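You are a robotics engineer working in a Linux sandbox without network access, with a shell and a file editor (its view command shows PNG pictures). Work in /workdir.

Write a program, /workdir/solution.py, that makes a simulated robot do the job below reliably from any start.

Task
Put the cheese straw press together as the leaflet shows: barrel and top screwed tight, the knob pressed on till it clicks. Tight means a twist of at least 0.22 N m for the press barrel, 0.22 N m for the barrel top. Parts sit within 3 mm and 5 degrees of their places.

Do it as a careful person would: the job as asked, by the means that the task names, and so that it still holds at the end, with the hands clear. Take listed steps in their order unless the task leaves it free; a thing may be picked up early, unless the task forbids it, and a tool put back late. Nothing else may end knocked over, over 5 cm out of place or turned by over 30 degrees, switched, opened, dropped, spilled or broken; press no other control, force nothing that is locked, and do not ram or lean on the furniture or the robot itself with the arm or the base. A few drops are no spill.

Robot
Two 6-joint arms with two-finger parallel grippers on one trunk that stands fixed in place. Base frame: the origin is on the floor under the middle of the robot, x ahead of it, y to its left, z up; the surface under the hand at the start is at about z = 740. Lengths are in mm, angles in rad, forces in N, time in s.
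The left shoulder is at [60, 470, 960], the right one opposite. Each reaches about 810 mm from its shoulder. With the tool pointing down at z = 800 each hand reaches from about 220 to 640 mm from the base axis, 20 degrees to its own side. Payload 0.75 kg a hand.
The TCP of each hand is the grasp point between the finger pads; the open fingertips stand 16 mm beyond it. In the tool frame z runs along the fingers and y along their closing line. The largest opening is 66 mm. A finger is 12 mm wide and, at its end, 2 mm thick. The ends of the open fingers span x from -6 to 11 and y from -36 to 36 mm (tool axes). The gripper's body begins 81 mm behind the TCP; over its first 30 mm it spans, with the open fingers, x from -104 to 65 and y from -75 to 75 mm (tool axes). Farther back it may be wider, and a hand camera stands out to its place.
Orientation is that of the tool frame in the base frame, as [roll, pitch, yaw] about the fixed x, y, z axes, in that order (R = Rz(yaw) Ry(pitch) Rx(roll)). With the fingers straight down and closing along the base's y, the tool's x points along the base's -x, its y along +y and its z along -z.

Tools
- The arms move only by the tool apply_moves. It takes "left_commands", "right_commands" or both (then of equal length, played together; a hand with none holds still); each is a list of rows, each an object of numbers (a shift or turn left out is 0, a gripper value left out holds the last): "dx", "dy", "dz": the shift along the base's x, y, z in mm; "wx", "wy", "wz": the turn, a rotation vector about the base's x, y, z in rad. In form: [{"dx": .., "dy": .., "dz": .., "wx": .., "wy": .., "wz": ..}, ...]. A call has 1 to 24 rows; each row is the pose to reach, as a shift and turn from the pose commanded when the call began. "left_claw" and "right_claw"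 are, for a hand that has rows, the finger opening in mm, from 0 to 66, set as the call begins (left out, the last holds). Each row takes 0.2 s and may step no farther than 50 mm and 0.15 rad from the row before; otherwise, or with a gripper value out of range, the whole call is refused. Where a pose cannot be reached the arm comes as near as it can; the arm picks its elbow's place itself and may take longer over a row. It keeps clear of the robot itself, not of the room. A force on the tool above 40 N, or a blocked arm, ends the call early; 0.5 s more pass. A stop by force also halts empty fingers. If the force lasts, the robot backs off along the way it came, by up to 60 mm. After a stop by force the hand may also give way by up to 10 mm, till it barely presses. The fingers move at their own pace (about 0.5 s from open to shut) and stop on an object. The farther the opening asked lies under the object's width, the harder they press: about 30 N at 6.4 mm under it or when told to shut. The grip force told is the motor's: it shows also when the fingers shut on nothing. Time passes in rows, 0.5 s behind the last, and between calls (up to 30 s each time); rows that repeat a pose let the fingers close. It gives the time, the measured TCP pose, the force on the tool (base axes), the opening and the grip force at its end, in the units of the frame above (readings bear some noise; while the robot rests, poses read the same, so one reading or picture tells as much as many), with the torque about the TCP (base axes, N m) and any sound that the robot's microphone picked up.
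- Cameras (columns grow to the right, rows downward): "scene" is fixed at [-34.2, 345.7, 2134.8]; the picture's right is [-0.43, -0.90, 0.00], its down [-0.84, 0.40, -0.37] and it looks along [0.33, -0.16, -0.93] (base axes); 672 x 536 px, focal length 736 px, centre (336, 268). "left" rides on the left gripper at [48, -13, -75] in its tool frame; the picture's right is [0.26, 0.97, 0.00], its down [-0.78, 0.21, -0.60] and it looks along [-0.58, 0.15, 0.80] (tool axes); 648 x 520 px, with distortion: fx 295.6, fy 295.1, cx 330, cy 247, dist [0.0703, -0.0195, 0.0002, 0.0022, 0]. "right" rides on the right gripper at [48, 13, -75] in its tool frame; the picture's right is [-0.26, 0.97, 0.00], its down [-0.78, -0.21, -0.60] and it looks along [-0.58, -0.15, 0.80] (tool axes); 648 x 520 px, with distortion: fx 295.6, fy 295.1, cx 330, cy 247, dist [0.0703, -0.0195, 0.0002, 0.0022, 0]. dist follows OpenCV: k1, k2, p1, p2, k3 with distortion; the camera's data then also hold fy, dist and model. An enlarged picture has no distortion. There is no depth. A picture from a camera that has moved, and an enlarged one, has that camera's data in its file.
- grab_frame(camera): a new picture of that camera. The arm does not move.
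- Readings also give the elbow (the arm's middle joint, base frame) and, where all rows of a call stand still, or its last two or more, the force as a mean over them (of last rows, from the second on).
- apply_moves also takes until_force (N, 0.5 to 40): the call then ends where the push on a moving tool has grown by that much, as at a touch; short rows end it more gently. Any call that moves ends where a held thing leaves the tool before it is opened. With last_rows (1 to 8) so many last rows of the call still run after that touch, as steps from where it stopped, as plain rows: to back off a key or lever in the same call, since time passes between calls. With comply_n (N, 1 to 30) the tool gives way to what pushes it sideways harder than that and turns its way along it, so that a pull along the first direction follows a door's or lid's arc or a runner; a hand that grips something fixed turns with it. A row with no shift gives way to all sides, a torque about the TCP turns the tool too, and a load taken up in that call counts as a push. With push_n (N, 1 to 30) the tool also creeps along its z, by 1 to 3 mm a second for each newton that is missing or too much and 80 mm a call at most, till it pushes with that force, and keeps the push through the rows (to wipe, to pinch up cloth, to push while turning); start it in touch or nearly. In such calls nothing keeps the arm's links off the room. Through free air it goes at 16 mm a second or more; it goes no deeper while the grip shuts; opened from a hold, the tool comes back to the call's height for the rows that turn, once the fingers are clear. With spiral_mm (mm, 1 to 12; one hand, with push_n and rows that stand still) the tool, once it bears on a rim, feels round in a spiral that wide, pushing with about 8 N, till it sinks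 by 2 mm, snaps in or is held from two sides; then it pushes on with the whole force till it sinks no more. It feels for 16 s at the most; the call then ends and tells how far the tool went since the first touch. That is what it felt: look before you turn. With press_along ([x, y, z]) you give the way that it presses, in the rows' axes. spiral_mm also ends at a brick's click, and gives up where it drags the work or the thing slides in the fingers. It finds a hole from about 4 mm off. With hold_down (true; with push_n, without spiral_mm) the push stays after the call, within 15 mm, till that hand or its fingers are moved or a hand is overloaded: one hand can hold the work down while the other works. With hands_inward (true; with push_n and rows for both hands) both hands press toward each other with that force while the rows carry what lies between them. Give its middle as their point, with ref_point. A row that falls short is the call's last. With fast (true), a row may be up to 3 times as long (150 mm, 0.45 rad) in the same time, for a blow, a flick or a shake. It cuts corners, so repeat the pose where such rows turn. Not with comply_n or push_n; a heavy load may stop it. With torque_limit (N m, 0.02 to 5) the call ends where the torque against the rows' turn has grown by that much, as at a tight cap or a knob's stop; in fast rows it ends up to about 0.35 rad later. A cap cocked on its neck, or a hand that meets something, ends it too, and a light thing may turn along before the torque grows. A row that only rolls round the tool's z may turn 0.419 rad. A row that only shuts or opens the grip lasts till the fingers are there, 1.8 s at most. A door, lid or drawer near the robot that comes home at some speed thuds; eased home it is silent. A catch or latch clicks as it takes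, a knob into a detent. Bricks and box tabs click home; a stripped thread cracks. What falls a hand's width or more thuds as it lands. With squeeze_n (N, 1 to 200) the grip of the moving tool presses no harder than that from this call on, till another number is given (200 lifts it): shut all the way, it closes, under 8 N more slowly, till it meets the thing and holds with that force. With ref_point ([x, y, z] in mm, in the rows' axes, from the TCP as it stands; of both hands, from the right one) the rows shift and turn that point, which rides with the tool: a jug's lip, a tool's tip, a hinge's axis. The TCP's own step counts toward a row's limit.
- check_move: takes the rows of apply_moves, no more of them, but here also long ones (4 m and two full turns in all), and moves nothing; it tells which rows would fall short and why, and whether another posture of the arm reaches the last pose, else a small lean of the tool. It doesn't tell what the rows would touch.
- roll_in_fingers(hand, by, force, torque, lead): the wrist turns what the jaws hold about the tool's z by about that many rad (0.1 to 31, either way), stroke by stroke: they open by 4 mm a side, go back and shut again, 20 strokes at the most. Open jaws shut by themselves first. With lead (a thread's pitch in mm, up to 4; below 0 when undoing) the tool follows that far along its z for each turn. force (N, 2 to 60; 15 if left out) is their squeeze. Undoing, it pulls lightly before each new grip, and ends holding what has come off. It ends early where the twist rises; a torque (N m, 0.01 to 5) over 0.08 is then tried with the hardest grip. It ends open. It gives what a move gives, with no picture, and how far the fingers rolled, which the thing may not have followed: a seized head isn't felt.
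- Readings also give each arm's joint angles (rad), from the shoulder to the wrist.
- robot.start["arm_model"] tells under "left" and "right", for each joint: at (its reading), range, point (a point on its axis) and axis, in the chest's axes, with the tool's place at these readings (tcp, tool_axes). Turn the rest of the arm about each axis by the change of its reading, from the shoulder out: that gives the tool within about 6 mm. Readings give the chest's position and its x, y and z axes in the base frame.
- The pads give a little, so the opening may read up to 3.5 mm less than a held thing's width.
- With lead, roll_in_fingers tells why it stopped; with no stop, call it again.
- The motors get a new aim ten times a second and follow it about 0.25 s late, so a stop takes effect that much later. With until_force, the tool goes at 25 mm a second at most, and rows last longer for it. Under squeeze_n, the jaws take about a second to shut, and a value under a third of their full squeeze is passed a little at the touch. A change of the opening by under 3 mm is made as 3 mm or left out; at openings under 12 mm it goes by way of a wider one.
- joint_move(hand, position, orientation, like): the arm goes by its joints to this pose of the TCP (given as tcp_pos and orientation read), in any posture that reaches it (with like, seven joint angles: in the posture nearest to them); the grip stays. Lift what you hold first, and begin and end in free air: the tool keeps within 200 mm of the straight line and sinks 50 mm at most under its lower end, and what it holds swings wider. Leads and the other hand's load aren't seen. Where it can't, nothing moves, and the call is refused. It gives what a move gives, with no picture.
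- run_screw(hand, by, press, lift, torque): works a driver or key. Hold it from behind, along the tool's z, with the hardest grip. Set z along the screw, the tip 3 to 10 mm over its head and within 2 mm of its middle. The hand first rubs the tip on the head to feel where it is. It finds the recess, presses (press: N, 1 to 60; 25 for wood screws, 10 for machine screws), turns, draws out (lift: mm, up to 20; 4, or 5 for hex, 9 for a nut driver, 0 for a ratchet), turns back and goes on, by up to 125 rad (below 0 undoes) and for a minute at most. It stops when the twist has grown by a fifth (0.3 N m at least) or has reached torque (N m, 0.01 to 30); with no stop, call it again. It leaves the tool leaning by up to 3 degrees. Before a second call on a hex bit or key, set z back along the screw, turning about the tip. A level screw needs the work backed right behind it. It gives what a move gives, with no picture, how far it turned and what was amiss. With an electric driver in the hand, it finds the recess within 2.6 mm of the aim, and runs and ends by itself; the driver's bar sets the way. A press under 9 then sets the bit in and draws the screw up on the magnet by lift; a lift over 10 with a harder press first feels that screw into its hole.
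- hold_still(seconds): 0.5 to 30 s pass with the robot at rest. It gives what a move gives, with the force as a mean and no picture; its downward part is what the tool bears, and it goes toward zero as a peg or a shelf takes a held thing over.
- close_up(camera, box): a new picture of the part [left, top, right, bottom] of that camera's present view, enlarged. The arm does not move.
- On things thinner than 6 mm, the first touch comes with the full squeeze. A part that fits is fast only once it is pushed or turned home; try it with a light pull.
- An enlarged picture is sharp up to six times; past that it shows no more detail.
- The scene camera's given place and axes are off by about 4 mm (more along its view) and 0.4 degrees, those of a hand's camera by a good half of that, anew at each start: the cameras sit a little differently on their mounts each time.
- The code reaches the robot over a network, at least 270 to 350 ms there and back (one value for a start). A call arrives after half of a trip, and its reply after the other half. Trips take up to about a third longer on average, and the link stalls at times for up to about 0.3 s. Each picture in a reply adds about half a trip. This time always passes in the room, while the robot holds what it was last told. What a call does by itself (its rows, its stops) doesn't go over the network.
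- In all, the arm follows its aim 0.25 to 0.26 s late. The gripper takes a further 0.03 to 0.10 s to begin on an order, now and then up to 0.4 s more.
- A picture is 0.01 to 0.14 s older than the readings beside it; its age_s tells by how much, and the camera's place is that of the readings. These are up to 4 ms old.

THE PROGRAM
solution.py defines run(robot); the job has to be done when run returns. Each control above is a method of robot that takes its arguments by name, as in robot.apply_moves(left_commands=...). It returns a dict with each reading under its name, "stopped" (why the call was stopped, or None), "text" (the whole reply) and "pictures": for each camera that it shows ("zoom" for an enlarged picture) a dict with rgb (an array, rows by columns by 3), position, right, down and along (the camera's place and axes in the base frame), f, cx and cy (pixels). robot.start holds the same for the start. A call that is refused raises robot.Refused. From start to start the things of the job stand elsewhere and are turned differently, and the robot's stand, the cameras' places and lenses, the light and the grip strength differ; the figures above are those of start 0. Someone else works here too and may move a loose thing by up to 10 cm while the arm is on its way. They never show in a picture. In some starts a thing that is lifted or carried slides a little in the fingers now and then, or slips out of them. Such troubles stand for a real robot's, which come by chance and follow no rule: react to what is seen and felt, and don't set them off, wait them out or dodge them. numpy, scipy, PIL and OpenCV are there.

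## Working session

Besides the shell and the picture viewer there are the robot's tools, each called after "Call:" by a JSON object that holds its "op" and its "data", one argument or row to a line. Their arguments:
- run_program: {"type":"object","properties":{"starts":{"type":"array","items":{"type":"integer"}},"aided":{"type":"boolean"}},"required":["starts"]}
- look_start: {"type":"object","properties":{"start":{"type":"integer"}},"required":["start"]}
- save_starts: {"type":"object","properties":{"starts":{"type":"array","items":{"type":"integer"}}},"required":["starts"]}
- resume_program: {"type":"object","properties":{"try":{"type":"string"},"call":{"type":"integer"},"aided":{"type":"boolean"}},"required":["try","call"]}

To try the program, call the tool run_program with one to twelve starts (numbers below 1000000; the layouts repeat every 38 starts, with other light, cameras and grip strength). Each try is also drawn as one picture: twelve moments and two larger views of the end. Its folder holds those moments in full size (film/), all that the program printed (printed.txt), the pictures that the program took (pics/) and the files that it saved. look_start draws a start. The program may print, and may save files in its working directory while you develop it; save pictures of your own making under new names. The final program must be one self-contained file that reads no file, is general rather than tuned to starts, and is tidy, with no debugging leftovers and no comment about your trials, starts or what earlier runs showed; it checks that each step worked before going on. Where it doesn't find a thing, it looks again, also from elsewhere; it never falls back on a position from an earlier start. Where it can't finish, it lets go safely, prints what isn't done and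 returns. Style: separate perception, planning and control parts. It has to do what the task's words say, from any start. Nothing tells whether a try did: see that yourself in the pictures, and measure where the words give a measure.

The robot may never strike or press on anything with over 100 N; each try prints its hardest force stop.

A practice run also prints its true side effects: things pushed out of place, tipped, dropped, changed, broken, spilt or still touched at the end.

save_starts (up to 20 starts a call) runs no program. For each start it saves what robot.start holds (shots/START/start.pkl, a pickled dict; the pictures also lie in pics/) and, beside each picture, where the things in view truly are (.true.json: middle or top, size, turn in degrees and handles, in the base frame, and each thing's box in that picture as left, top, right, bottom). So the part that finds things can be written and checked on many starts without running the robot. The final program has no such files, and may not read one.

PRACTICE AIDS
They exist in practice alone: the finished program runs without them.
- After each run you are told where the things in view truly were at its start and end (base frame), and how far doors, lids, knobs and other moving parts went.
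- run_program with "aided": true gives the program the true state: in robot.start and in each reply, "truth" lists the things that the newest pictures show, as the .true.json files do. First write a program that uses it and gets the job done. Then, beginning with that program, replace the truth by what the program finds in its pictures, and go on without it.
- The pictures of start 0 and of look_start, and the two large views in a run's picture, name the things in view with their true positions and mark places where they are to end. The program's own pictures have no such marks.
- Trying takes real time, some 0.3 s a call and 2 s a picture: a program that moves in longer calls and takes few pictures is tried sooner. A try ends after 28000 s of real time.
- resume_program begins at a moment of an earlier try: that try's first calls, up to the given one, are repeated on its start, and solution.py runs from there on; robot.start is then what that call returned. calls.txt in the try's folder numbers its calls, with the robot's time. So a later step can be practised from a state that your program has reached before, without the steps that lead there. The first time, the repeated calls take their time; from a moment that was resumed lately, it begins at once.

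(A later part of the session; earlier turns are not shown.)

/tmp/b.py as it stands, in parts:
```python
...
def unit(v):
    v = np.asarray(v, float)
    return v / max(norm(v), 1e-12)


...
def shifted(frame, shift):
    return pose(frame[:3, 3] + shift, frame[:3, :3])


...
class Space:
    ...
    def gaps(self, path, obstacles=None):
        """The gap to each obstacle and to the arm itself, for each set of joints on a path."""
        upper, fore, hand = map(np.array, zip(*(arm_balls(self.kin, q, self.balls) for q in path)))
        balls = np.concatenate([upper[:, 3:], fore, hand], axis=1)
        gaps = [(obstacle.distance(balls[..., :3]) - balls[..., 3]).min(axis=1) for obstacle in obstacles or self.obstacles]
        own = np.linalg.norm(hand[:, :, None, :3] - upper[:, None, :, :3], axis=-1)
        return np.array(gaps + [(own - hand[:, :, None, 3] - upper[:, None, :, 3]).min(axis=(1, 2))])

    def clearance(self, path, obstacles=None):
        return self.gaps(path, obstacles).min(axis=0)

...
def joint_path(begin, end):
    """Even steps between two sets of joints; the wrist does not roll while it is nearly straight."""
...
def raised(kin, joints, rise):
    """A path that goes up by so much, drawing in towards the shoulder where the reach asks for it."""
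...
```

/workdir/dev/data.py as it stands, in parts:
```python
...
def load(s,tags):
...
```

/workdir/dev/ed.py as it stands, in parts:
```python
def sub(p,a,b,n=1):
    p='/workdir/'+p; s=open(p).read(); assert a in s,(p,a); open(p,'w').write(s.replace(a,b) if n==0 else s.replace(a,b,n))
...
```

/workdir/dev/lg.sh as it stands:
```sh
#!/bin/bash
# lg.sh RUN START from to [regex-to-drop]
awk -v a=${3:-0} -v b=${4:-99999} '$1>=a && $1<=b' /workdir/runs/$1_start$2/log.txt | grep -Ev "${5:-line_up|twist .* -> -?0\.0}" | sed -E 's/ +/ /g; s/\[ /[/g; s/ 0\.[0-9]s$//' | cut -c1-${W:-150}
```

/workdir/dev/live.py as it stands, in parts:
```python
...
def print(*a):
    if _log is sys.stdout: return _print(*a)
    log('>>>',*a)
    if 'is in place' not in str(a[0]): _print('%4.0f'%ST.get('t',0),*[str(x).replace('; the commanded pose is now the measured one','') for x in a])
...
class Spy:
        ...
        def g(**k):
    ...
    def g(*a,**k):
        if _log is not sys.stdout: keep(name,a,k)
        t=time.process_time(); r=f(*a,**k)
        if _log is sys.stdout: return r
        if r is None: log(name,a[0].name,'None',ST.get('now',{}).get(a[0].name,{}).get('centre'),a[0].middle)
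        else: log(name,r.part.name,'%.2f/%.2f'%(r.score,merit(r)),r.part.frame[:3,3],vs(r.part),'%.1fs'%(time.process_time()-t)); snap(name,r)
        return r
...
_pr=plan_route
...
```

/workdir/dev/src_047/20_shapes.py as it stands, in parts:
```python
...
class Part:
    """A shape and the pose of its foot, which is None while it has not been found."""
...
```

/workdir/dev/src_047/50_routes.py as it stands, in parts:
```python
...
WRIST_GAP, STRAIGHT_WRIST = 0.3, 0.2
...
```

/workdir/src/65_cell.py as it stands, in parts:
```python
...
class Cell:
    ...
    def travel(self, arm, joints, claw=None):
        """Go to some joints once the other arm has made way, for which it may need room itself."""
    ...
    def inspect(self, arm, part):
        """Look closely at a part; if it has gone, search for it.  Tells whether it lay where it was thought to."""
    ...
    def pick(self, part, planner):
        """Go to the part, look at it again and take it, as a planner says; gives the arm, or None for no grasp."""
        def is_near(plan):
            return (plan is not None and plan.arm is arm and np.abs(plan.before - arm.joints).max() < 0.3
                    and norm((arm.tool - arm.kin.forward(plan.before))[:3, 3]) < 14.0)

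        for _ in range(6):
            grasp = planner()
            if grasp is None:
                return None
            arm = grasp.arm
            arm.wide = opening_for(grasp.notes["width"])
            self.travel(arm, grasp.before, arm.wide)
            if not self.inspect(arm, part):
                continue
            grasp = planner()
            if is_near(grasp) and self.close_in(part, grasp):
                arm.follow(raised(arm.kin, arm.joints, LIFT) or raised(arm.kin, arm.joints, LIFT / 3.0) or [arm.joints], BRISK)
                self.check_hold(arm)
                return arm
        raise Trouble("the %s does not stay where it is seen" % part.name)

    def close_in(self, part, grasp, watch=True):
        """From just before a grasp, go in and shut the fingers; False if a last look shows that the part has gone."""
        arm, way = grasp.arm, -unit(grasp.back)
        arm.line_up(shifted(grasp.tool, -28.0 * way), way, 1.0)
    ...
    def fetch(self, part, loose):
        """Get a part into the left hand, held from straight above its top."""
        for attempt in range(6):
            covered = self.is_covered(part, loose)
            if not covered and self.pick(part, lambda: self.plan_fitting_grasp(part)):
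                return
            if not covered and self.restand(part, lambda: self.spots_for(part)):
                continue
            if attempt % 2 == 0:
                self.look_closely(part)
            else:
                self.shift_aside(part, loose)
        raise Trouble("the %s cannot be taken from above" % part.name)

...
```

```bash
cd /workdir && W=230 dev/lg.sh 050 119 490 690 'twist|line_up' | head -90; grep -n "NO ROUTE" -A3 runs/050_start119/log.txt | cut -c1-300
```

```text
 499 #225 grip left True 46.8 48.2 N 27.0
 509 #230 NO ROUTE [-0.9 -0.5 2. 0. 1.5 0. ] [1.3 0.7 1.8 0.7 -0.8 -0.4] [321. 1133. 225. 308. 733. 804. 398. 636. 646. 604. 470. 989. 620. 586. 665. 536. 153.] [41. 686. 7. 204. 263. 229. 31. 40. 49. 42. 16. 392. 47. 189. 83. 52.
 516 #233 fit_held barrel 0.62/0.62 [377.1 105.2 781.9] err [-2.5 -2.1 -2.2] tilt 1.7/2
 516 #233 hold left [0.5 -1.5 100.4] lean 1.5
 525 #237 advance left z 873 [0.6 0.3 -0.1] [1.5] F [0.3 -0.7 -0.7] Mz -0.04 op 46.8
 528 #239 >>> Trouble with the barrel: there is no free way for the right arm.
 528 #239 recover
 542 #246 fit_upright ring 0.36/0.31 [373.2 104.2 739.1] err [-1.8 -1.8 -0.9] tilt 0.0/0
 542 #246 fit_upright barrel 0.70/0.70 [373.4 103.9 763.3] err [-1.5 -2.1 -1.7] tilt 0.0/0
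 542 #246 fit_upright barrel 0.34/0.34 [371.6 106.9 771.5] err [-3.3 0.8 6.5] tilt 0.1/0
 542 #246 fit_on_axis barrel 0.69/0.69 [373. 104. 762.8] err [-1.8 -2. -2.2] tilt 0.2/0
 554 #250 grip left True 46.8 48.2 N 26.6
 564 #258 fit_upright barrel 0.66/0.66 [371.3 103.9 763.7] err [-1.6 -2.2 -1.3] tilt 0.2/0
 564 #258 plan_steadying [371.6 103.7 739. ] [371.6 103.7 739. ] {'height': 46.0} [1.3 0.7 1.8 0.7 -0.8 -0.4]
 572 #262 grip left True 47.2 48.2 N 27.1
 582 #267 NO ROUTE [-0.9 -0.5 2. -0. 1.5 -0. ] [1.3 0.7 1.8 0.7 -0.8 -0.4] [321. 1136. 225. 311. 732. 805. 399. 636. 646. 603. 470. 990. 621. 586. 665. 533. 154.] [41. 685. 7. 202. 265. 228. 31. 40. 49. 41. 18. 392. 47. 191. 84. 5
 589 #270 fit_held barrel 0.66/0.66 [371. 102.7 784.3] err [-2.2 -2.2 -1.7] tilt 0.3/0
 589 #270 hold left [-0.1 -0.7 100.4] lean 0.2
 592 #272 advance left z 873 [0.3 -0.3 -0.4] [1.5] F [1.4 -0.8 5.7] Mz 0.01 op 47.2
 596 #274 >>> Trouble with the barrel: there is no free way for the right arm.
 596 #274 recover
 610 #281 fit_upright ring 0.38/0.32 [371.2 103.5 738.7] err [-1.8 -2.5 -1.3] tilt 0.0/0
 610 #281 fit_upright barrel 0.69/0.69 [371.5 103.3 763.1] err [-1.5 -2.6 -1.9] tilt 0.1/0
 610 #281 fit_upright barrel 0.35/0.35 [368.5 107.3 772.5] err [-4.5 1.4 7.5] tilt 0.1/0
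 610 #281 fit_on_axis barrel 0.69/0.69 [371. 103.4 762.6] err [-1.8 -2.6 -2.4] tilt 0.1/0
 622 #285 grip left True 47.2 48.2 N 27.0
 628 #290 fit_upright barrel 0.67/0.67 [369.3 103.1 763.5] err [-1.5 -3. -1.5] tilt 0.2/0
 628 #290 plan_steadying [369.6 102.9 739. ] [369.6 102.9 739. ] {'height': 46.0} [0.7 1. 1.2 1.4 1.1 -2.1]
 633 #293 grip left True 47.2 48.2 N 27.0
 652 #301 fit_held barrel 0.66/0.66 [370.3 101.8 784.3] err [-1.6 -2.3 -1.7] tilt 0.1/0
 652 #301 hold left [-0.3 -0.2 98. ] lean 0.1
 652 #302 ring look 0.82 moved [-0.8 -0.1 1. ] err [-2.5 -2.2 -1.1] tilt 0.5/0
 652 #302 steady ring [370.5 101.8 777.9] err [-2.5 -2.2 -1.1] tilt 0.5/0 ring [373.0, 104.0, 779.0] 179.0 rel 1.0 tilt 0
 659 #305 advance right z 792 [-0.1 -0. 0. ] [] F [-6. -6.8 3.3] Mz 0.07 op 66.0
 661 #306 grip right True 58.4 58.6 N 27.0
 669 #312 fit_held barrel 0.65/0.65 [372.5 100.8 788.6] err [-1.8 -3. -1.4] tilt 0.3/0
 669 #312 hold left [-0.4 -0.2 98.1] lean 0.1
 677 #316 advance left z 871 [0.6 0.5 -0.1] [1.5] F [1.3 -0.2 1.7] Mz 0.01 op 47.2
 681 #318 tighten_barrel 0.3999834375083064 [369.6 102.9 739. ] ring [375.0, 103.0, 783.0] 178.0 rel -3.0 tilt 0
 681 #318 >>> The barrel is tight at 0.40 N m.
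123: 509 #230 NO ROUTE [-0.9 -0.5  2.   0.   1.5  0. ] [ 1.3  0.7  1.8  0.7 -0.8 -0.4] [ 321. 1133.  225.  308.  733.  804.  398.  636.  646.  604.  470.  989.  620.  586.  665.  536.  153.] [ 41. 686.   7. 204. 263. 229.  31.  40.  49.  42.  16. 392.  47. 189.  83.  52. 211.]
124- 516 #233 fit_held barrel 0.62/0.62 [377.1 105.2 781.9] err [-2.5 -2.1 -2.2] tilt 1.7/2 0.0s
125- 516 #233   hold left [  0.5  -1.5 100.4] lean 1.5
126- 523 #236   line_up left [ 0.6  0.7 -0.2] F [ 1.4 -1.1 -1.4] Mz 0.02 op 46.8
--
143: 582 #267 NO ROUTE [-0.9 -0.5  2.  -0.   1.5 -0. ] [ 1.3  0.7  1.8  0.7 -0.8 -0.4] [ 321. 1136.  225.  311.  732.  805.  399.  636.  646.  603.  470.  990.  621.  586.  665.  533.  154.] [ 41. 685.   7. 202. 265. 228.  31.  40.  49.  41.  18. 392.  47. 191.  84.  51. 211.]
144- 589 #270 fit_held barrel 0.66/0.66 [371.  102.7 784.3] err [-2.2 -2.2 -1.7] tilt 0.3/0 0.0s
145- 589 #270   hold left [ -0.1  -0.7 100.4] lean 0.2
146- 591 #271   line_up left [ 0.5 -0.6 -1. ] F [ 0.8 -0.6 -1.2] Mz 0.01 op 47.2
--
246: 828 #391 NO ROUTE [ 1.2  0.7  1.5 -0.5  1.3  2.3] [ 0.6  0.8  1.4 -0.2  1.6  2.8] [ 46. 364.  29. 208. 288. 176.  85.  24.  35.  26.  36.  26. 248. 112. 397. 209.] [ 45. 328. 164. 354. 141.  42. 217.  85.  96.  42.  61.  38. 304. 129. 630. 158.]
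247- 828 #391 >>> Trouble with the top: there is no free way for the left arm.
248- 828 #391 recover
249- 839 #394 stand
```

```bash
cd /workdir && W=230 dev/lg.sh 050 121 1160 1330 'twist' | head -90; cat src/50_routes.py
```

```text
1163 #531 plan_fitting_grasp collar left 1.2 [0. 15. 0.] [1. 0.6 1.4 -0. 1.1 0. ]
1175 #535 refit collar 0.78/0.78 [315.2 45.5 738.9] err [-3.8 0.5 -1.1] tilt 0.2/0
1175 #535 plan_fitting_grasp collar left 0.1 [0. 15. 0.] [1. 0.6 1.4 -0. 1.1 0. ]
1178 #536 line_up left [-0.5 -0.7 0.2] F [0.6 -0.8 1.8] Mz 0.06 op 41.9
1178 #537 still collar True 0.78 [-0. 0.1 -0.4]
1181 #538 advance left z 763 [-1.2 0.1 -1.1] [] F [0. -0.5 1.5] Mz 0.03 op 41.9
1182 #539 grip left True 24.0 26.0 N 32.3
1189 #542 fit_held collar 0.67/0.38 [474.9 202.5 933.9] err [-5.2 2.5 -2.1] tilt 0.5/1
1189 #542 hold left [-1.8 -0.2 16.2] lean 0.6
1189 #543 fit_upright top 0.74/0.74 [431.1 153. 861.5] err [-3.9 2. -1. ] tilt 0.0/0
1194 #545 line_up left [-0.3 0.5 -0. ] F [0.4 -0.7 1.3] Mz 0.00 op 23.7
1196 #546 advance left z 934 [-0.6 0.8 0.1] [] F [-0. 0.1 1.5] Mz 0.01 op 23.7
1198 #547 advance left z 904 [-0.2 0.4 -0.3] [2.] F [0.8 0.2 8.3] Mz -0.01 op 23.7
1204 #551 fit_upright top 0.69/0.69 [430.8 153.1 861.6] err [-4.2 2.1 -0.9] tilt 0.0/0
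1204 #551 fit_upright top 0.77/0.77 [430.8 153.1 861.6] err [-4.2 2.1 -0.9] tilt 0.0/0
1204 #551 fit_on_axis collar 0.75/0.75 [430.6 153.3 879.4] err [-4.5 2.3 -0.6] tilt 0.6/0
1204 #551 >>> The collar is in place.
1204 #551 plan_fitting_grasp knob None
1204 #551 plan_moving_grasp knob left 3.7 [0.8 22. 3.1] [0.5 0.9 1.2 0.7 0.3 2.2]
1213 #554 refit knob 0.86/0.86 [657.3 61.2 739.3] err [-2.8 2.4 -0.7] tilt 0.8/0
1213 #554 plan_moving_grasp knob left 3.2 [0.8 22. 0. ] [0.5 0.9 1.2 0.8 0.3 -1. ]
1213 #554 plan_moving_grasp knob left 3.2 [0.8 22. 0. ] [0.5 0.9 1.2 0.8 0.3 -1. ]
1222 #557 refit knob 0.79/0.79 [657.5 60.4 739.4] err [-2.5 1.5 -0.6] tilt 0.4/0
1222 #557 plan_moving_grasp knob left 3.5 [0.8 22. 3.1] [0.5 0.9 1.2 0.7 0.3 2.2]
1222 #557 plan_moving_grasp knob left 3.5 [0.8 22. 3.1] [0.5 0.9 1.2 0.7 0.3 2.2]
1230 #560 refit knob 0.86/0.86 [657.2 61.3 739.4] err [-2.9 2.5 -0.6] tilt 0.9/0
1230 #560 plan_moving_grasp knob left 3.2 [0.8 22. 0. ] [0.5 0.9 1.2 0.8 0.3 -1. ]
1230 #560 plan_moving_grasp knob left 3.2 [0.8 22. 0. ] [0.5 0.9 1.2 0.8 0.3 -1. ]
1239 #563 refit knob 0.79/0.79 [657.8 60.9 739.2] err [-2.2 1.9 -0.8] tilt 0.3/0
1239 #563 plan_moving_grasp knob left 3.5 [0.8 22. 3.1] [0.5 0.9 1.2 0.7 0.3 2.2]
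1239 #563 plan_moving_grasp knob left 3.5 [0.8 22. 3.1] [0.5 0.9 1.2 0.7 0.3 2.2]
1248 #566 refit knob 0.86/0.86 [657.2 61.3 739.4] err [-2.9 2.5 -0.6] tilt 0.9/0
1248 #566 plan_moving_grasp knob left 3.2 [0.8 22. 0. ] [0.5 0.9 1.2 0.8 0.3 -1. ]
1248 #566 plan_moving_grasp knob left 3.2 [0.8 22. 0. ] [0.5 0.9 1.2 0.8 0.3 -1. ]
1256 #569 refit knob 0.79/0.79 [657.5 60.5 739.5] err [-2.5 1.6 -0.5] tilt 0.3/0
1256 #569 plan_moving_grasp knob left 3.5 [0.8 22. 3.1] [0.5 0.9 1.2 0.7 0.3 2.2]
1256 #569 >>> Trouble with the knob: the knob does not stay where it is seen.
1256 #569 recover
1265 #574 fit_upright top 0.76/0.76 [431.1 153.1 861.7] err [-3.9 2.1 -0.8] tilt 0.0/0
1265 #574 fit_upright top 0.75/0.75 [431.2 153.1 861.5] err [-3.8 2.1 -1. ] tilt 0.0/0
1265 #574 fit_upright top 0.75/0.75 [431.2 153.1 861.5] err [-3.8 2.1 -1. ] tilt 0.0/0
1265 #574 fit_on_axis knob 0.14/0.06 [431.2 155.4 906.6] err [-228.5 96.3 166.6] tilt 1.1/0
1265 #574 plan_fitting_grasp knob None
1265 #574 plan_moving_grasp knob left 3.9 [0.8 22. 3.1] [0.5 0.9 1.2 0.7 0.3 2.2]
1274 #577 refit knob 0.86/0.86 [657.3 61.3 739.4] err [-2.8 2.5 -0.6] tilt 0.9/0
1274 #577 plan_moving_grasp knob left 3.2 [0.8 22. 0. ] [0.5 0.9 1.2 0.8 0.3 -1. ]
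1274 #577 plan_moving_grasp knob left 3.2 [0.8 22. 0. ] [0.5 0.9 1.2 0.8 0.3 -1. ]
1283 #580 refit knob 0.80/0.80 [657.5 60.7 739.2] err [-2.4 1.8 -0.8] tilt 0.4/0
1283 #580 plan_moving_grasp knob left 3.6 [0.8 22. 3.1] [0.5 0.9 1.2 0.7 0.3 2.2]
1283 #580 plan_moving_grasp knob left 3.6 [0.8 22. 3.1] [0.5 0.9 1.2 0.7 0.3 2.2]
1292 #583 refit knob 0.86/0.86 [657.3 61.3 739.2] err [-2.8 2.5 -0.8] tilt 0.8/0
1292 #583 plan_moving_grasp knob left 3.2 [0.8 22. 0. ] [0.5 0.9 1.2 0.8 0.3 -0.9]
1292 #583 plan_moving_grasp knob left 3.2 [0.8 22. 0. ] [0.5 0.9 1.2 0.8 0.3 -0.9]
1300 #586 refit knob 0.79/0.79 [657.3 60.9 739.2] err [-2.6 1.9 -0.8] tilt 0.3/0
1300 #586 plan_moving_grasp knob left 3.0 [0.8 22. 0. ] [0.5 0.9 1.2 0.7 0.3 -0.9]
1303 #587 line_up left [-0.6 0.5 -0.3] F [-6.4 3.5 2.4] Mz 0.06 op 55.7
1303 #588 still knob True 0.77 [-0.2 -0.1 0.1]
1306 #589 advance left z 769 [-0.1 0.7 -1.9] [] F [-7.5 4.2 2.6] Mz 0.04 op 55.7
1308 #590 grip left True 38.4 39.8 N 33.3
1310 #591 stand
1310 #592 fit_held knob 0.73/0.73 [658. 63. 779.6] err [-1.9 1.9 -0.4] tilt 0.5/1
1310 #592 hold left [-1. -0. 20.3] lean 45.8
1315 #594 fit_held knob 0.69/0.69 [534.3 263.4 782.6] err [-6.5 1.6 -1.4] tilt 0.8/1
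1315 #594 hold left [-0.9 -0.1 20.6] lean 45.5
1317 #595 line_up left [-0.1 -1.2 -0.2] F [-4.8 1. 1.5] Mz -0.05 op 38.4
1319 #596 advance left z 788 [-0. -0.5 0.4] [] F [0.6 0. 1.5] Mz -0.08 op 38.4
1321 #597 advance left z 777 [0. -0.3 -0. ] [] F [-5.8 0.9 2. ] Mz -0.05 op 38.4
1323 #598 advance left z 768 [0. -0.5 0.1] [1.5] F [-6. 1.2 3.1] Mz -0.08 op 38.4
1326 #600 plan_fitting_grasp knob left 0.6 [0. 25. 0.] [0.4 0.7 1.2 -0. 1.1 -0.2]
# ======================================================================================
# Planning: clearance, routes and places to look from
# ======================================================================================

SIGHT = unit([-0.3, 0.0, 0.95])
WRIST_GAP, STRAIGHT_WRIST = 0.3, 0.2


class Space:
    """The room that one arm, with what it holds, has among given obstacles."""

    def __init__(self, arm, obstacles, opening=None, load=None):
        self.kin, self.obstacles = arm.kin, obstacles
        self.balls = hand_balls(arm.hand, arm.opening if opening is None else opening)
        if load is not None:
            self.balls = np.vstack([self.balls, np.c_[load, np.zeros(len(load))]])

    def gaps(self, path, obstacles=None):
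        """The gap to each obstacle and to the arm itself, for each set of joints on a path."""
        upper, fore, hand = map(np.array, zip(*(arm_balls(self.kin, q, self.balls) for q in path)))
        balls = np.concatenate([upper[:, 3:], fore, hand], axis=1)
        gaps = [(obstacle.distance(balls[..., :3]) - balls[..., 3]).min(axis=1) for obstacle in obstacles or self.obstacles]
        own = np.linalg.norm(hand[:, :, None, :3] - upper[:, None, :, :3], axis=-1)
        return np.array(gaps + [(own - hand[:, :, None, 3] - upper[:, None, :, 3]).min(axis=(1, 2))])

    def clearance(self, path, obstacles=None):
        return self.gaps(path, obstacles).min(axis=0)

    def is_free(self, path, margins):
        """Whether a path keeps its margins, which may be less only on the way from and to its ends."""
        tips = np.array([self.kin.forward(q)[:3, 3] for q in path])
        gaps = self.clearance(path)
        ramps = [gaps[end] - 1.5 + 0.2 * np.linalg.norm(tips - tips[end], axis=1) for end in (0, -1)]
        return bool(np.all(gaps >= np.minimum(margins, np.minimum(*ramps))))


def postures(kin, tool, near):
    """The usable ways to reach a pose, the one nearest to given joints first."""
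    found = []
    for side in (1.0, -1.0):
        joints = kin.solve(tool, np.array([0.0, 0.0, 0.0, 0.0, side, 0.0]))
        if (joints is not None and kin.room(joints).min() > 0.03 and joints[2] > 0.42
                and abs(joints[4]) > WRIST_GAP and abs(joints[3]) < 2.0):
            found.append(joints)
    return sorted(found, key=lambda joints: travel_cost(near, joints))


def travel_cost(a, b):
    return float(np.abs(a - b) @ [1.0, 1.0, 1.0, 0.6, 0.6, 0.25]) + 2.0 * (a[4] * b[4] < 0)


def straight_path(kin, begin, goal):
    """Joints along the straight way from given joints to a pose; None where the arm cannot follow it."""
    first = kin.forward(begin)
    step = difference(first, goal)
    count = int(max(norm(step[:3]) / 10.0, norm(step[3:]) / 0.06)) + 1
    path = [begin]
    for k in range(count):
        joints = kin.solve(blend(first, goal, (k + 1) / count), path[-1])
        if (joints is None or kin.room(joints).min() < 0.0 or np.abs(joints - path[-1]).max() > 0.3
                or abs(joints[4]) < min(0.7 * STRAIGHT_WRIST, abs(begin[4]))):
            return None
        path.append(joints)
    return path[1:]


def joint_path(begin, end):
    """Even steps between two sets of joints; the wrist does not roll while it is nearly straight."""
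    count = int(np.max(np.abs(end - begin) / [0.04, 0.04, 0.05, 0.1, 0.08, 0.15])) + 1
    path = np.linspace(begin, end, count + 1)[1:]
    bent = np.abs(path[:, 4]) > WRIST_GAP - 0.05
    if bent.any():
        path[:, [3, 5]] = begin[[3, 5]] + np.outer(np.cumsum(bent) / bent.sum(), (end - begin)[[3, 5]])
    return list(path)


def raised(kin, joints, rise):
    """A path that goes up by so much, drawing in towards the shoulder where the reach asks for it."""
    if rise == 0.0:
        return []
    tool = kin.forward(joints)
    inward = unit((kin.shoulder - tool[:3, 3]) * [1.0, 1.0, 0.0])
    for share in (0.0, 0.3, 0.7):
        path = straight_path(kin, joints, shifted(tool, rise * (UP + share * inward)))
        if path is not None and path[-1][2] > min(0.35, joints[2]) and min(abs(q[4]) for q in path) > STRAIGHT_WRIST:
            return path
    return None


def plan_way_out(space, joints, way, length):
    """A straight path out from among things: along a way if that is free, else steeper or shorter."""
    tool, least = space.kin.forward(joints), np.minimum(space.gaps([joints]), 4.0) - 2.0
    paths = [straight_path(space.kin, joints, shifted(tool, share * length * unit(way + lift * UP)))
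             for share in (1.0, 0.7, 0.4, 0.2) for lift in (0.0, 0.6, 2.0, 20.0)]
    paths = [path for path in paths if path is not None and path[-1][2] > min(0.3, joints[2] - 0.05)]
    return max(paths, key=lambda path: min(0.0, (space.gaps(path) - least).min()), default=[joints])


def plan_route(space, begin, end):
    """A free path between two sets of joints: the lowest one that goes up, across and down."""
    kin = space.kin
    rises = sorted(itertools.product((0.0, 40.0, 90.0, 160.0, 240.0), repeat=2), key=sum)
    ups = {rise: raised(kin, begin, rise) for rise, _ in rises}
    downs = {rise: raised(kin, end, rise) for rise, _ in rises}
    detours = np.random.default_rng(0).normal(size=(8, 6)) * [0.3, 0.25, 0.25, 0.0, 0.0, 0.0] + [0, -0.45, 0.15, 0, 0, 0]
    for margin, end_margin in ((28.0, 28.0), (14.0, 14.0), (14.0, 6.0)):
        for detour in (None, *detours):
            for first, last in rises if detour is None else rises[::6]:
                if ups[first] is None or downs[last] is None:
                    continue
                head, tail = [begin] + ups[first], downs[last][::-1] + [end]
                stops = [head[-1], tail[0]]
                if detour is not None:
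                    stops.insert(1, np.clip((head[-1] + tail[0]) / 2.0 + detour, kin.low + 0.4, kin.high - 0.4))
                    stops[1][4] = math.copysign(max(abs(stops[1][4]), WRIST_GAP), stops[1][4])
                across = [q for a, b in zip(stops, stops[1:]) for q in joint_path(a, b)]
                margins = np.repeat([end_margin, margin, end_margin], [len(head), len(across), len(tail) - 1])
                if space.is_free(head + across + tail[1:], margins):
                    return head[1:] + across + tail[1:]
    return None


def bearing(kin, point):
    return math.atan2(point[1] - kin.shoulder[1], point[0] - kin.shoulder[0])


def aimed_tool(kin, axes, target, distance):
    """The tool pose with these axes whose camera has the target in the part of its view that is free."""
    return pose(target - axes @ (SIGHT * distance + kin.mount[:3, 3]), axes)


def vantages(space, near, target, distance, tilts=(0.0, 0.25, 0.5, 0.75, -0.25), swings=(0.0, 0.5, -0.5, 1.0, -1.0)):
    """Free joints from which the hand's camera sees a target, the plainest first."""
    for swing, tilt in sorted(itertools.product(swings, tilts), key=lambda pair: abs(pair[0]) + abs(pair[1] - tilts[0])):
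        axes = tool_axes(bearing(space.kin, target) + swing, tilt)
        for joints in postures(space.kin, aimed_tool(space.kin, axes, target, distance), near):
            if space.clearance([joints])[0] > 22.0:
                yield joints


def leaflet_stations(space, sheet, count, seed):
    """Joints, as unlike each other as can be, from which the hand's camera sees the leaflet."""
    random = np.random.default_rng(seed)
    choices = []
    for _ in range(6000):
        target = transform(sheet, [random.uniform(-90.0, 90.0), random.uniform(110.0, 190.0), 0.0])
        axes = tool_axes(random.uniform(-1.3, 1.7), random.uniform(0.2, 1.5), random.uniform(-math.pi, math.pi))
        if (axes @ SIGHT) @ sheet[:3, 2] > -0.55:
            continue
        joints = space.kin.solve(aimed_tool(space.kin, axes, target, random.uniform(280.0, 540.0)))
        if (joints is not None and space.kin.room(joints).min() > 0.3 and joints[4] > 0.4 and abs(joints[3]) < 1.5
                and space.clearance([joints])[0] > 40.0):
            choices.append(joints)
            if len(choices) == 70:
                break
    if len(choices) < count:
        raise Trouble("there is no room to look at the leaflet")
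    spots = np.array(choices) * [2.5, 2.0, 2.0, 1.2, 1.5, 0.6]
    chosen = [0]
    while len(chosen) < count:
        chosen.append(int(cdist(spots, spots[chosen]).min(axis=1).argmax()))
    return sorted((choices[k] for k in chosen), key=lambda joints: joints[5] - joints[3])


def resting_joints(arm, obstacles, eye):
    """A folded posture off the table in which the arm hides least of it from the scene camera."""
    x, y, z = np.meshgrid(np.arange(280.0, 830.0, 60.0), np.arange(-350.0, 700.0, 60.0), (TABLE_Z, TABLE_Z + 150.0))
    watched = np.stack([x, y, z], axis=-1)[(z == TABLE_Z) | ((x > 680.0) & (y > -50.0) & (y < 520.0))]
    space = Space(arm, obstacles, 66.0)
    choices = [np.array([waist, lift, bend, 0.0, 1.55, 0.0]) for waist in (-0.9, -0.45, 0.0, 0.45)
               for lift, bend in ((-0.45, 1.95), (-0.6, 2.25))]
    choices = [joints for joints, gap in zip(choices, space.clearance(choices)) if gap > 25.0]
    return min(choices, key=lambda joints: 4.0 * joints[0] + np.sum(
        Balls(np.vstack(arm_balls(arm.kin, joints, space.balls))).hides(watched, eye)))
```

```bash
cd /workdir && ls runs/050_start119/fits/*route* ; grep -l "NO ROUTE" runs/04[4-9]*/log.txt runs/050*/log.txt; cat > dev/route1.py <<'EOF'
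import sys; sys.path.insert(0,'/workdir/dev')
from live import *
import live
np.set_printoptions(precision=2)
for f in sorted(glob.glob('/workdir/runs/050_start119/fits/*route.pkl')):
    space,b,e=pickle.load(open(f,'rb'))
    print(f,b,e,[type(o).__name__+(getattr(o,'name','')) for o in space.obstacles])
    for r in (40,90,160,240):
        u=raised(space.kin,b,r); d=raised(space.kin,e,r)
        print(r,None if u is None else space.clearance(u).round(), None if d is None else (space.clearance(d).round(), space.gaps(d).argmin(0)))
    p=joint_path(b,e); g=space.gaps(p); print(g.min(0).round(), g.argmin(0))
EOF
python dev/route1.py
```

```text
runs/050_start119/fits/230_route.pkl
runs/050_start119/fits/267_route.pkl
runs/050_start119/fits/391_route.pkl
runs/046_start76/log.txt
runs/048_start93/log.txt
runs/049_start24/log.txt
runs/050_start119/log.txt
/workdir/runs/050_start119/fits/230_route.pkl [-0.9  -0.47  1.96  0.    1.55  0.  ] [ 1.28  0.75  1.81  0.7  -0.78 -0.42] ['Block', 'Block', 'Block', 'Block', 'Block', 'Block', 'Block', 'Berth', 'Berth', 'Berth', 'Berth', 'Berth', 'Berth', 'Berth', 'Berth', 'Balls']
40 [154. 156. 158. 160. 163.] (array([15., 16., 16., 16., 16.]), array([ 2, 10, 10, 10, 10]))
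90 [154. 157. 159. 162. 162. 162. 161. 161. 161. 161.] (array([16., 16., 16., 16., 16., 16., 17., 19., 20., 23.]), array([10, 10, 10, 10, 10, 10, 10, 10, 10, 10]))
160 [155. 157. 159. 162. 162. 162. 161. 161. 161. 161. 161. 158. 154. 150. 147. 143. 140.] (array([16., 16., 16., 16., 16., 16., 17., 19., 21., 22., 19., 17., 14., 12.,  5., -1., -8.]), array([10, 10, 10, 10, 10, 10, 10, 10, 10, 15, 15, 15, 15, 15, 15, 15, 15]))
240 None (array([16., 16., 16., 16., 16., 16., 19., 20., 23., 20., 17., 15., 14.,  6., -1., -8., -9., -5.,  4., 10., 16., 23., 26., 27.]), array([10, 10, 10, 10, 10, 10, 10, 10, 10, 15, 15, 15, 15, 15, 15, 15, 15, 15, 15, 15, 15, 15, 15, 15]))
[157. 162. 168. 173. 178. 184. 189. 195. 201. 205. 205. 206. 206. 207. 207. 207. 208. 208. 209. 209. 209. 210. 210. 211. 211. 211. 206. 202. 197. 192. 185. 178. 172. 166. 160. 150. 141. 123. 105.  87.  69.  51.  34.
  19.   8.  -8. -13. -24. -19. -14. -11. -12. -17.  -1.   7.] [16 16 16 16 16 16 16 16 16 16 16 16 16 16 16 16 16 16 16 16 16 16 16 16 16  0  0  0  0  0  6  6  6  6 13 13 10 10 10 10 10 10 10 10 10 10 10 10 10 10 10 10 10 10  2]
/workdir/runs/050_start119/fits/267_route.pkl [-0.9  -0.45  1.95 -0.    1.54 -0.01] [ 1.29  0.75  1.81  0.7  -0.78 -0.42] ['Block', 'Block', 'Block', 'Block', 'Block', 'Block', 'Block', 'Berth', 'Berth', 'Berth', 'Berth', 'Berth', 'Berth', 'Berth', 'Berth', 'Balls']
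40 [155. 157. 159. 162. 163.] (array([14., 18., 18., 18., 18.]), array([ 2, 10, 10, 10, 10]))
90 [156. 158. 160. 163. 163. 163. 162. 162. 162. 162.] (array([15., 18., 18., 18., 18., 18., 19., 21., 22., 22.]), array([ 2, 10, 10, 10, 10, 10, 10, 10, 10, 15]))
160 [156. 158. 160. 163. 163. 162. 162. 162. 162. 162. 162. 158. 154. 151. 147. 143. 140.] (array([15., 18., 18., 18., 18., 18., 19., 21., 23., 20., 17., 15., 12., 12.,  6., -1., -7.]), array([ 2, 10, 10, 10, 10, 10, 10, 10, 10, 15, 15, 15, 15, 15, 15, 15, 15]))
240 None (array([ 15.,  18.,  18.,  18.,  18.,  18.,  20.,  21.,  23.,  20.,  16.,  15.,  12.,  11.,   4.,  -3.,  -9., -10.,  -6.,   2.,   8.,  13.,  20.,  24.,  24.]), array([ 2, 10, 10, 10, 10, 10, 10, 10, 15, 15, 15, 15, 15, 15, 15, 15, 15, 15, 15, 15, 15, 15, 15, 15, 15]))
[159. 164. 169. 174. 179. 185. 191. 196. 202. 205. 206. 206. 207. 207. 207. 208. 208. 209. 209. 209. 210. 210. 210. 211. 211. 209. 204. 200. 195. 190. 184. 177. 171. 165. 158. 149. 139. 121. 103.  85.  67.  50.  33.
  18.   7. -10. -12. -22. -19. -13. -12. -11. -15.   1.   7.] [16 16 16 16 16 16 16 16 16 16 16 16 16 16 16 16 16 16 16 16 16 16 16 16 16  0  0  0  0  0  6  6  6  6 13 13 10 10 10 10 10 10 10 10 10 10 10 10 10 10 10 10 10 10  2]
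/workdir/runs/050_start119/fits/391_route.pkl [ 1.23  0.68  1.54 -0.54  1.28  2.3 ] [ 0.64  0.77  1.36 -0.24  1.55  2.79] ['Block', 'Block', 'Block', 'Block', 'Block', 'Block', 'Block', 'Berth', 'Berth', 'Berth', 'Berth', 'Berth', 'Berth', 'Berth', 'Balls']
40 [25. 24. 24. 18. 10.] (array([40., 44., 47., 51., 56.]), array([11, 11,  9,  9,  9]))
90 [25. 24. 23. 14.  6.  2.  3.  2.  5. 13.] (array([41., 45., 49., 53., 59., 62., 64., 67., 70., 75.]), array([11, 11,  9,  9,  9, 10, 10, 10, 10, 10]))
160 [25. 24. 22. 13.  4.  2.  2.  2.  8. 17. 27. 36. 43. 46. 47. 49. 53.] (array([ 41.,  45.,  49.,  54.,  60.,  62.,  65.,  68.,  72.,  77.,  83.,  89.,  94.,  98., 103., 108., 114.]), array([11,  9,  9,  9,  9, 10, 10, 10, 10, 10, 10, 10, 10, 10, 10, 10, 10]))
240 [ 25.  24.  21.  12.   4.   2.   2.   2.  10.  19.  29.  38.  45.  46.  47.  50.  55.  61.  67.  75.  83.  91.  99. 108. 116.] (array([ 41.,  46.,  50.,  55.,  61.,  63.,  65.,  68.,  73.,  78.,  84.,  90.,  95., 100., 105., 110., 116., 123., 122., 121., 119., 117., 116., 115., 114.]), array([11,  9,  9,  9,  9, 10, 10, 10, 10, 10, 10, 10, 10, 10, 10, 10, 10, 10, 15, 15, 15, 15, 15, 15, 15]))
[  8.  -9. -21. -27. -32. -22. -22. -37. -26. -13.  -2.   7.  18.  28.  38.] [11 11  9  9  9  9  9  9  9 10  9  9 11 11 11]
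```

```bash
cd /workdir && ls runs/*/fits/*route.pkl; cat > dev/route2.py <<'EOF'
import sys; sys.path.insert(0,'/workdir/dev')
from live import *
import live
np.set_printoptions(precision=2)
def way_into_the_open(space, joints):
    """A path of small steps, each in the direction in which the room round the arm grows most."""
    path, steps = [joints], np.diag([0.015, 0.015, 0.02, 0.04, 0.04, 0.06])
    while len(path) < 60 and space.clearance(path[-1:])[0] < 60.0:
        crowding = np.exp(-space.gaps(np.vstack([path[-1] - steps, path[-1] + steps])) / 8.0).sum(axis=0)
        joints = np.clip(path[-1] + unit(crowding[:6] - crowding[6:]) @ steps, space.kin.low + 0.05, space.kin.high - 0.05)
        joints[2], joints[4] = max(joints[2], min(path[0][2], 0.42)), math.copysign(max(abs(joints[4]), WRIST_GAP), joints[4])
        path.append(joints)
    return path
for f in sorted(glob.glob('/workdir/runs/0[45]*/fits/*route.pkl')):
    try: space,b,e=pickle.load(open(f,'rb'))
    except Exception as ex: print(f,ex); continue
    t=time.time()
    h=way_into_the_open(space,b); d=way_into_the_open(space,e)
    print(f,b,e); print(' ',space.clearance(h).round(),'\n ',space.clearance(d).round())
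    r=live._pr(space,h[-1],d[-1]); print('  route',None if r is None else (len(r),space.clearance(r).min()),'%.1fs'%(time.time()-t))
EOF
python dev/route2.py
```

```text
runs/046_start76/fits/202_route.pkl
runs/046_start76/fits/206_route.pkl
runs/046_start76/fits/210_route.pkl
runs/048_start93/fits/297_route.pkl
runs/049_start24/fits/325_route.pkl
runs/050_start119/fits/230_route.pkl
runs/050_start119/fits/267_route.pkl
runs/050_start119/fits/391_route.pkl
/workdir/runs/046_start76/fits/202_route.pkl [ 1.01  0.96  1.53  0.02 -0.89  0.04] [-0.9  -0.45  1.95  0.    1.55  0.  ]
  [18. 30. 34. 34. 37. 39. 42. 43. 47. 48. 52. 52. 53. 53. 53. 53. 53. 52. 54. 52. 54. 53. 55. 53. 55. 53. 56. 53. 56. 54. 56. 54. 56. 54. 56. 55. 56. 55. 56. 56. 57. 57. 57. 56. 57. 56. 57. 56. 57. 56. 58. 57. 58. 57.
 58. 57. 58. 58. 58. 59.] 
  [157.]
  route (60, np.float64(30.061029900416983)) 0.5s
/workdir/runs/046_start76/fits/206_route.pkl [ 1.01  0.82  1.86  0.02 -1.09  0.04] [-0.9  -0.45  1.95  0.    1.55  0.  ]
  [13. 21. 28. 35. 41. 45. 49. 53. 58. 58. 55. 60.] 
  [157.]
  route (60, np.float64(28.449275669991007)) 0.2s
/workdir/runs/046_start76/fits/210_route.pkl [ 1.01  0.61  1.94  0.02 -0.95  0.03] [-0.9  -0.45  1.95  0.    1.55  0.  ]
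  [ 9. 17. 25. 33. 42. 51. 60.] 
  [157.]
  route (60, np.float64(28.088729627310485)) 0.2s
/workdir/runs/048_start93/fits/297_route.pkl [ 1.19  0.94  1.52 -0.01 -0.8   0.03] [-0.9  -0.45  1.95  0.    1.55  0.  ]
  [ 5.  7. 10. 13. 17. 20. 24. 28. 25. 24. 28. 27. 29. 27. 30. 28. 30. 29. 31. 29. 33. 30. 34. 31. 35. 33. 36. 35. 37. 37. 37. 37. 38. 37. 38. 38. 38. 38. 39. 38. 39. 39. 40. 39. 40. 40. 41. 40. 41. 41. 42. 41. 42. 42.
 43. 42. 43. 43. 44. 43.] 
  [161.]
  route (81, np.float64(39.32341213142935)) 0.7s
/workdir/runs/049_start24/fits/325_route.pkl [ 0.75  0.61  1.06 -0.04  1.54 -0.02] [ 0.46  0.59  1.18 -0.04  1.39 -0.02]
  [-20. -19. -21. -19. -22. -23. -20. -18. -17. -18.  -9. -12. -10.  -5.   4.  13.  23.  33.  43.  53.  64.] 
  [45. 54. 63.]
  route (14, np.float64(33.48763153867998)) 0.2s
/workdir/runs/050_start119/fits/230_route.pkl [-0.9  -0.47  1.96  0.    1.55  0.  ] [ 1.28  0.75  1.81  0.7  -0.78 -0.42]
  [153.] 
  [ 7. 14. 20. 25. 25. 24. 27. 26. 29. 28. 30. 27. 26. 25. 27. 25. 27. 26. 27. 26. 28. 27. 28. 27. 29. 28. 30. 28. 31. 29. 32. 30. 33. 30. 34. 30. 33. 31. 33. 31. 33. 32. 33. 32. 32. 33. 32. 33. 32. 33. 32. 33. 33. 33.
 33. 33. 33. 34. 33. 34.]
  route (82, np.float64(11.509877146046652)) 3.5s
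/workdir/runs/050_start119/fits/267_route.pkl [-0.9  -0.45  1.95 -0.    1.54 -0.01] [ 1.29  0.75  1.81  0.7  -0.78 -0.42]
  [154.] 
  [ 7. 14. 20. 25. 26. 24. 28. 26. 29. 27. 29. 23. 27. 24. 27. 24. 27. 25. 28. 25. 28. 26. 28. 26. 29. 27. 30. 27. 31. 28. 32. 29. 33. 29. 34. 30. 34. 30. 34. 31. 33. 31. 33. 32. 33. 32. 33. 32. 33. 33. 33. 33. 33. 33.
 33. 33. 33. 33. 33. 33.]
  route (81, np.float64(8.97645643755964)) 2.8s
/workdir/runs/050_start119/fits/391_route.pkl [ 1.23  0.68  1.54 -0.54  1.28  2.3 ] [ 0.64  0.77  1.36 -0.24  1.55  2.79]
  [24. 22. 28. 24. 31. 28. 35. 33. 41. 37. 45. 42. 51. 51. 59. 64.] 
  [38. 45. 50. 56. 63.]
  route (45, np.float64(35.61697151135099)) 0.6s
```

```bash
cd /workdir && cat > /tmp/e.py <<'EOF'
import sys; sys.path.insert(0,'/workdir/dev')
from ed import *
sub('src/50_routes.py','''def plan_route(space, begin, end):
    """A free path between two sets of joints: the lowest one that goes up, across and down."""
''','''def way_into_the_open(space, joints):
    """A path of small steps towards where the room round the arm grows most."""
    path, way, steps = [joints], np.zeros(6), np.diag([0.015, 0.015, 0.02, 0.04, 0.04, 0.06])
    while len(path) < 50 and 0.0 < space.clearance(path[-1:])[0] < 60.0:
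        crowding = np.exp(-space.gaps(np.vstack([path[-1] - steps, path[-1] + steps])) / 8.0).sum(axis=0)
        way = 0.6 * way + 0.4 * unit(crowding[:6] - crowding[6:])
        joints = np.clip(path[-1] + way @ steps, space.kin.low + 0.03, space.kin.high - 0.03)
        joints[2] = max(joints[2], min(path[0][2], 0.42))
        joints[4] = math.copysign(max(abs(joints[4]), min(abs(path[0][4]), WRIST_GAP)), joints[4])
        path.append(joints)
    return path


def plan_route(space, begin, end):
    """A free path between two sets of joints, which winds out from among things at its ends if it has to."""
    path = arched_route(space, begin, end)
    if path is not None:
        return path
    head, tail = way_into_the_open(space, begin), way_into_the_open(space, end)
    path = arched_route(space, head[-1], tail[-1]) if space.clearance(head + tail).min() > 0.0 else None
    return path and head[1:] + path + tail[-2::-1]


def arched_route(space, begin, end):
    """The lowest free path between two sets of joints that goes up, across and down."""
''')
sub('src/65_cell.py','''            self.travel(arm, grasp.before, arm.wide)
            if not self.inspect(arm, part):
                continue
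            grasp = planner()
            if is_near(grasp) and self.close_in(part, grasp):
''','''            self.travel(arm, grasp.before, arm.wide)
            thought = Part(part.shape, part.frame)
            if not self.inspect(arm, part):
                continue
            fresh = planner()
            if is_near(fresh):
                grasp = fresh
            elif attempt and part.lies_like(thought):
                grasp.tool = shifted(grasp.tool, part.middle - thought.middle)
            else:
                continue
            if self.close_in(part, grasp):
''')
sub('src/65_cell.py','''        for _ in range(6):
            grasp = planner()
''','''        for attempt in range(6):
            grasp = planner()
''')
EOF
python /tmp/e.py; grep -n "class Part" -A75 src/20_shapes.py
```

```text
187:class Part:
188-    """A shape and the pose of its foot, which is None while it has not been found."""
189-
190-    def __init__(self, shape, frame=None):
191-        self.shape, self.name, self.frame = shape, shape.name, frame
192-
193-    def at(self, height):
194-        return self.frame[:3, 3] + self.frame[:3, 2] * height
195-
196-    @property
197-    def middle(self):
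198-        return self.at(self.shape.height / 2.0)
199-
200-    @property
201-    def rims(self):
202-        return transform(self.frame, self.shape.rims)
203-
204-    @property
205-    def tilt(self):
206-        return angle_between(self.frame[:3, 2], UP)
207-
208-    @property
209-    def turned_over(self):
210-        return self.frame @ pose(UP * self.shape.height, rot_y(math.pi))
211-
212-    def stand_at(self, foot):
213-        self.frame = pose(foot, turn_onto(self.frame[:3, 2], UP) @ self.frame[:3, :3])
214-
215-    def distance(self, points):
216-        return self.shape.distance(transform(inverse(self.frame), points))
217-
218-    def hides(self, points, eye):
219-        local = inverse(self.frame)
220-        return self.shape.hides(transform(local, points), transform(local, eye))
221-
222-
223-FINGERTIP = 16.0
224-PAD = np.array([2.5, 0.0, 9.0])
225-FINGER_BALLS = np.array([(x, y, z, radius) for xs, y, z, radius in (
226-    ((-1, 3, 7), 1, 15, 1.2), ((-3.5, 2, 7.5), 3.5, 8, 2.5), ((-5.5, 1, 8), 6, 0, 4), ((-8, 8.5), 9, -10, 6),
227-    ((-11, 9), 12.5, -22, 8.5), ((-15, 0, 13), 15.5, -36, 10.5), ((-17, 0, 16), 17.5, -50, 12),
228-    ((-11, 11), 18, -66, 12)) for x in xs], float)
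229-FINGER_HULL = np.array([(x, y, z) for xs, ys, z in (((-3, 9), (-0.7, 3), 17), ((-30, 29), (4.5, 28), -45))
230-                        for x in xs for y in ys], float)
231-BODY_BALLS = np.array([(x, y, z, radius) for xs, ys, z, radius in (
232-    ((-9, 9), (-63, -42, -21, 0, 21, 42, 63), -89, 14), ((-27, 22), (-38, -13, 13, 38), -101, 15), ((0,), (-46, 46), -104, 18),
233-    ((-97, -73), (-10, 10), -108, 18), ((-97, -73), (0,), -124, 23), ((-48, -18, 14), (0,), -118, 25),
234-    ((0,), (0,), -150, 42), ((0,), (0,), -195, 45)) for x in xs for y in ys], float)
235-
236-
237-def hand_balls(hand, opening):
238-    """Balls (x, y, z, radius) in the tool frame that fill the fingers, the gripper and its camera."""
239-    finger = FINGER_BALLS + [0.0, opening / 2.0, 0.0, 0.0]
240-    camera = [50.0, -13.0 if hand == "left" else 13.0, -84.0, 20.0]
241-    return np.vstack([finger, finger * [1, -1, 1, 1], BODY_BALLS, camera])
242-
243-
244-def moved_balls(frame, balls):
245-    return np.c_[transform(frame, balls[:, :3]), balls[:, 3]]
246-
247-
248-def arm_balls(kin, joints, balls):
249-    """The balls of the base and upper arm, those of the forearm, and the hand's, in the base frame."""
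250-    _, elbow, wrist, tool = kin.chain(joints)
251-    upper = [(*(kin.shoulder - 70.0 * UP), 85.0)] + [(*(kin.shoulder + (elbow - kin.shoulder) * share), 48.0)
252-                                                     for share in (0.0, 0.25, 0.5, 0.75, 1.0)]
253-    fore = [(*(elbow + (wrist - elbow) * share), 40.0) for share in (0.2, 0.4, 0.6, 0.8)]
254-    return np.array(upper), np.array(fore), moved_balls(tool, balls)
255-
256-
257-class Balls:
258-    """An obstacle made of balls."""
259-
260-    def __init__(self, balls):
261-        self.balls = balls
262-
```

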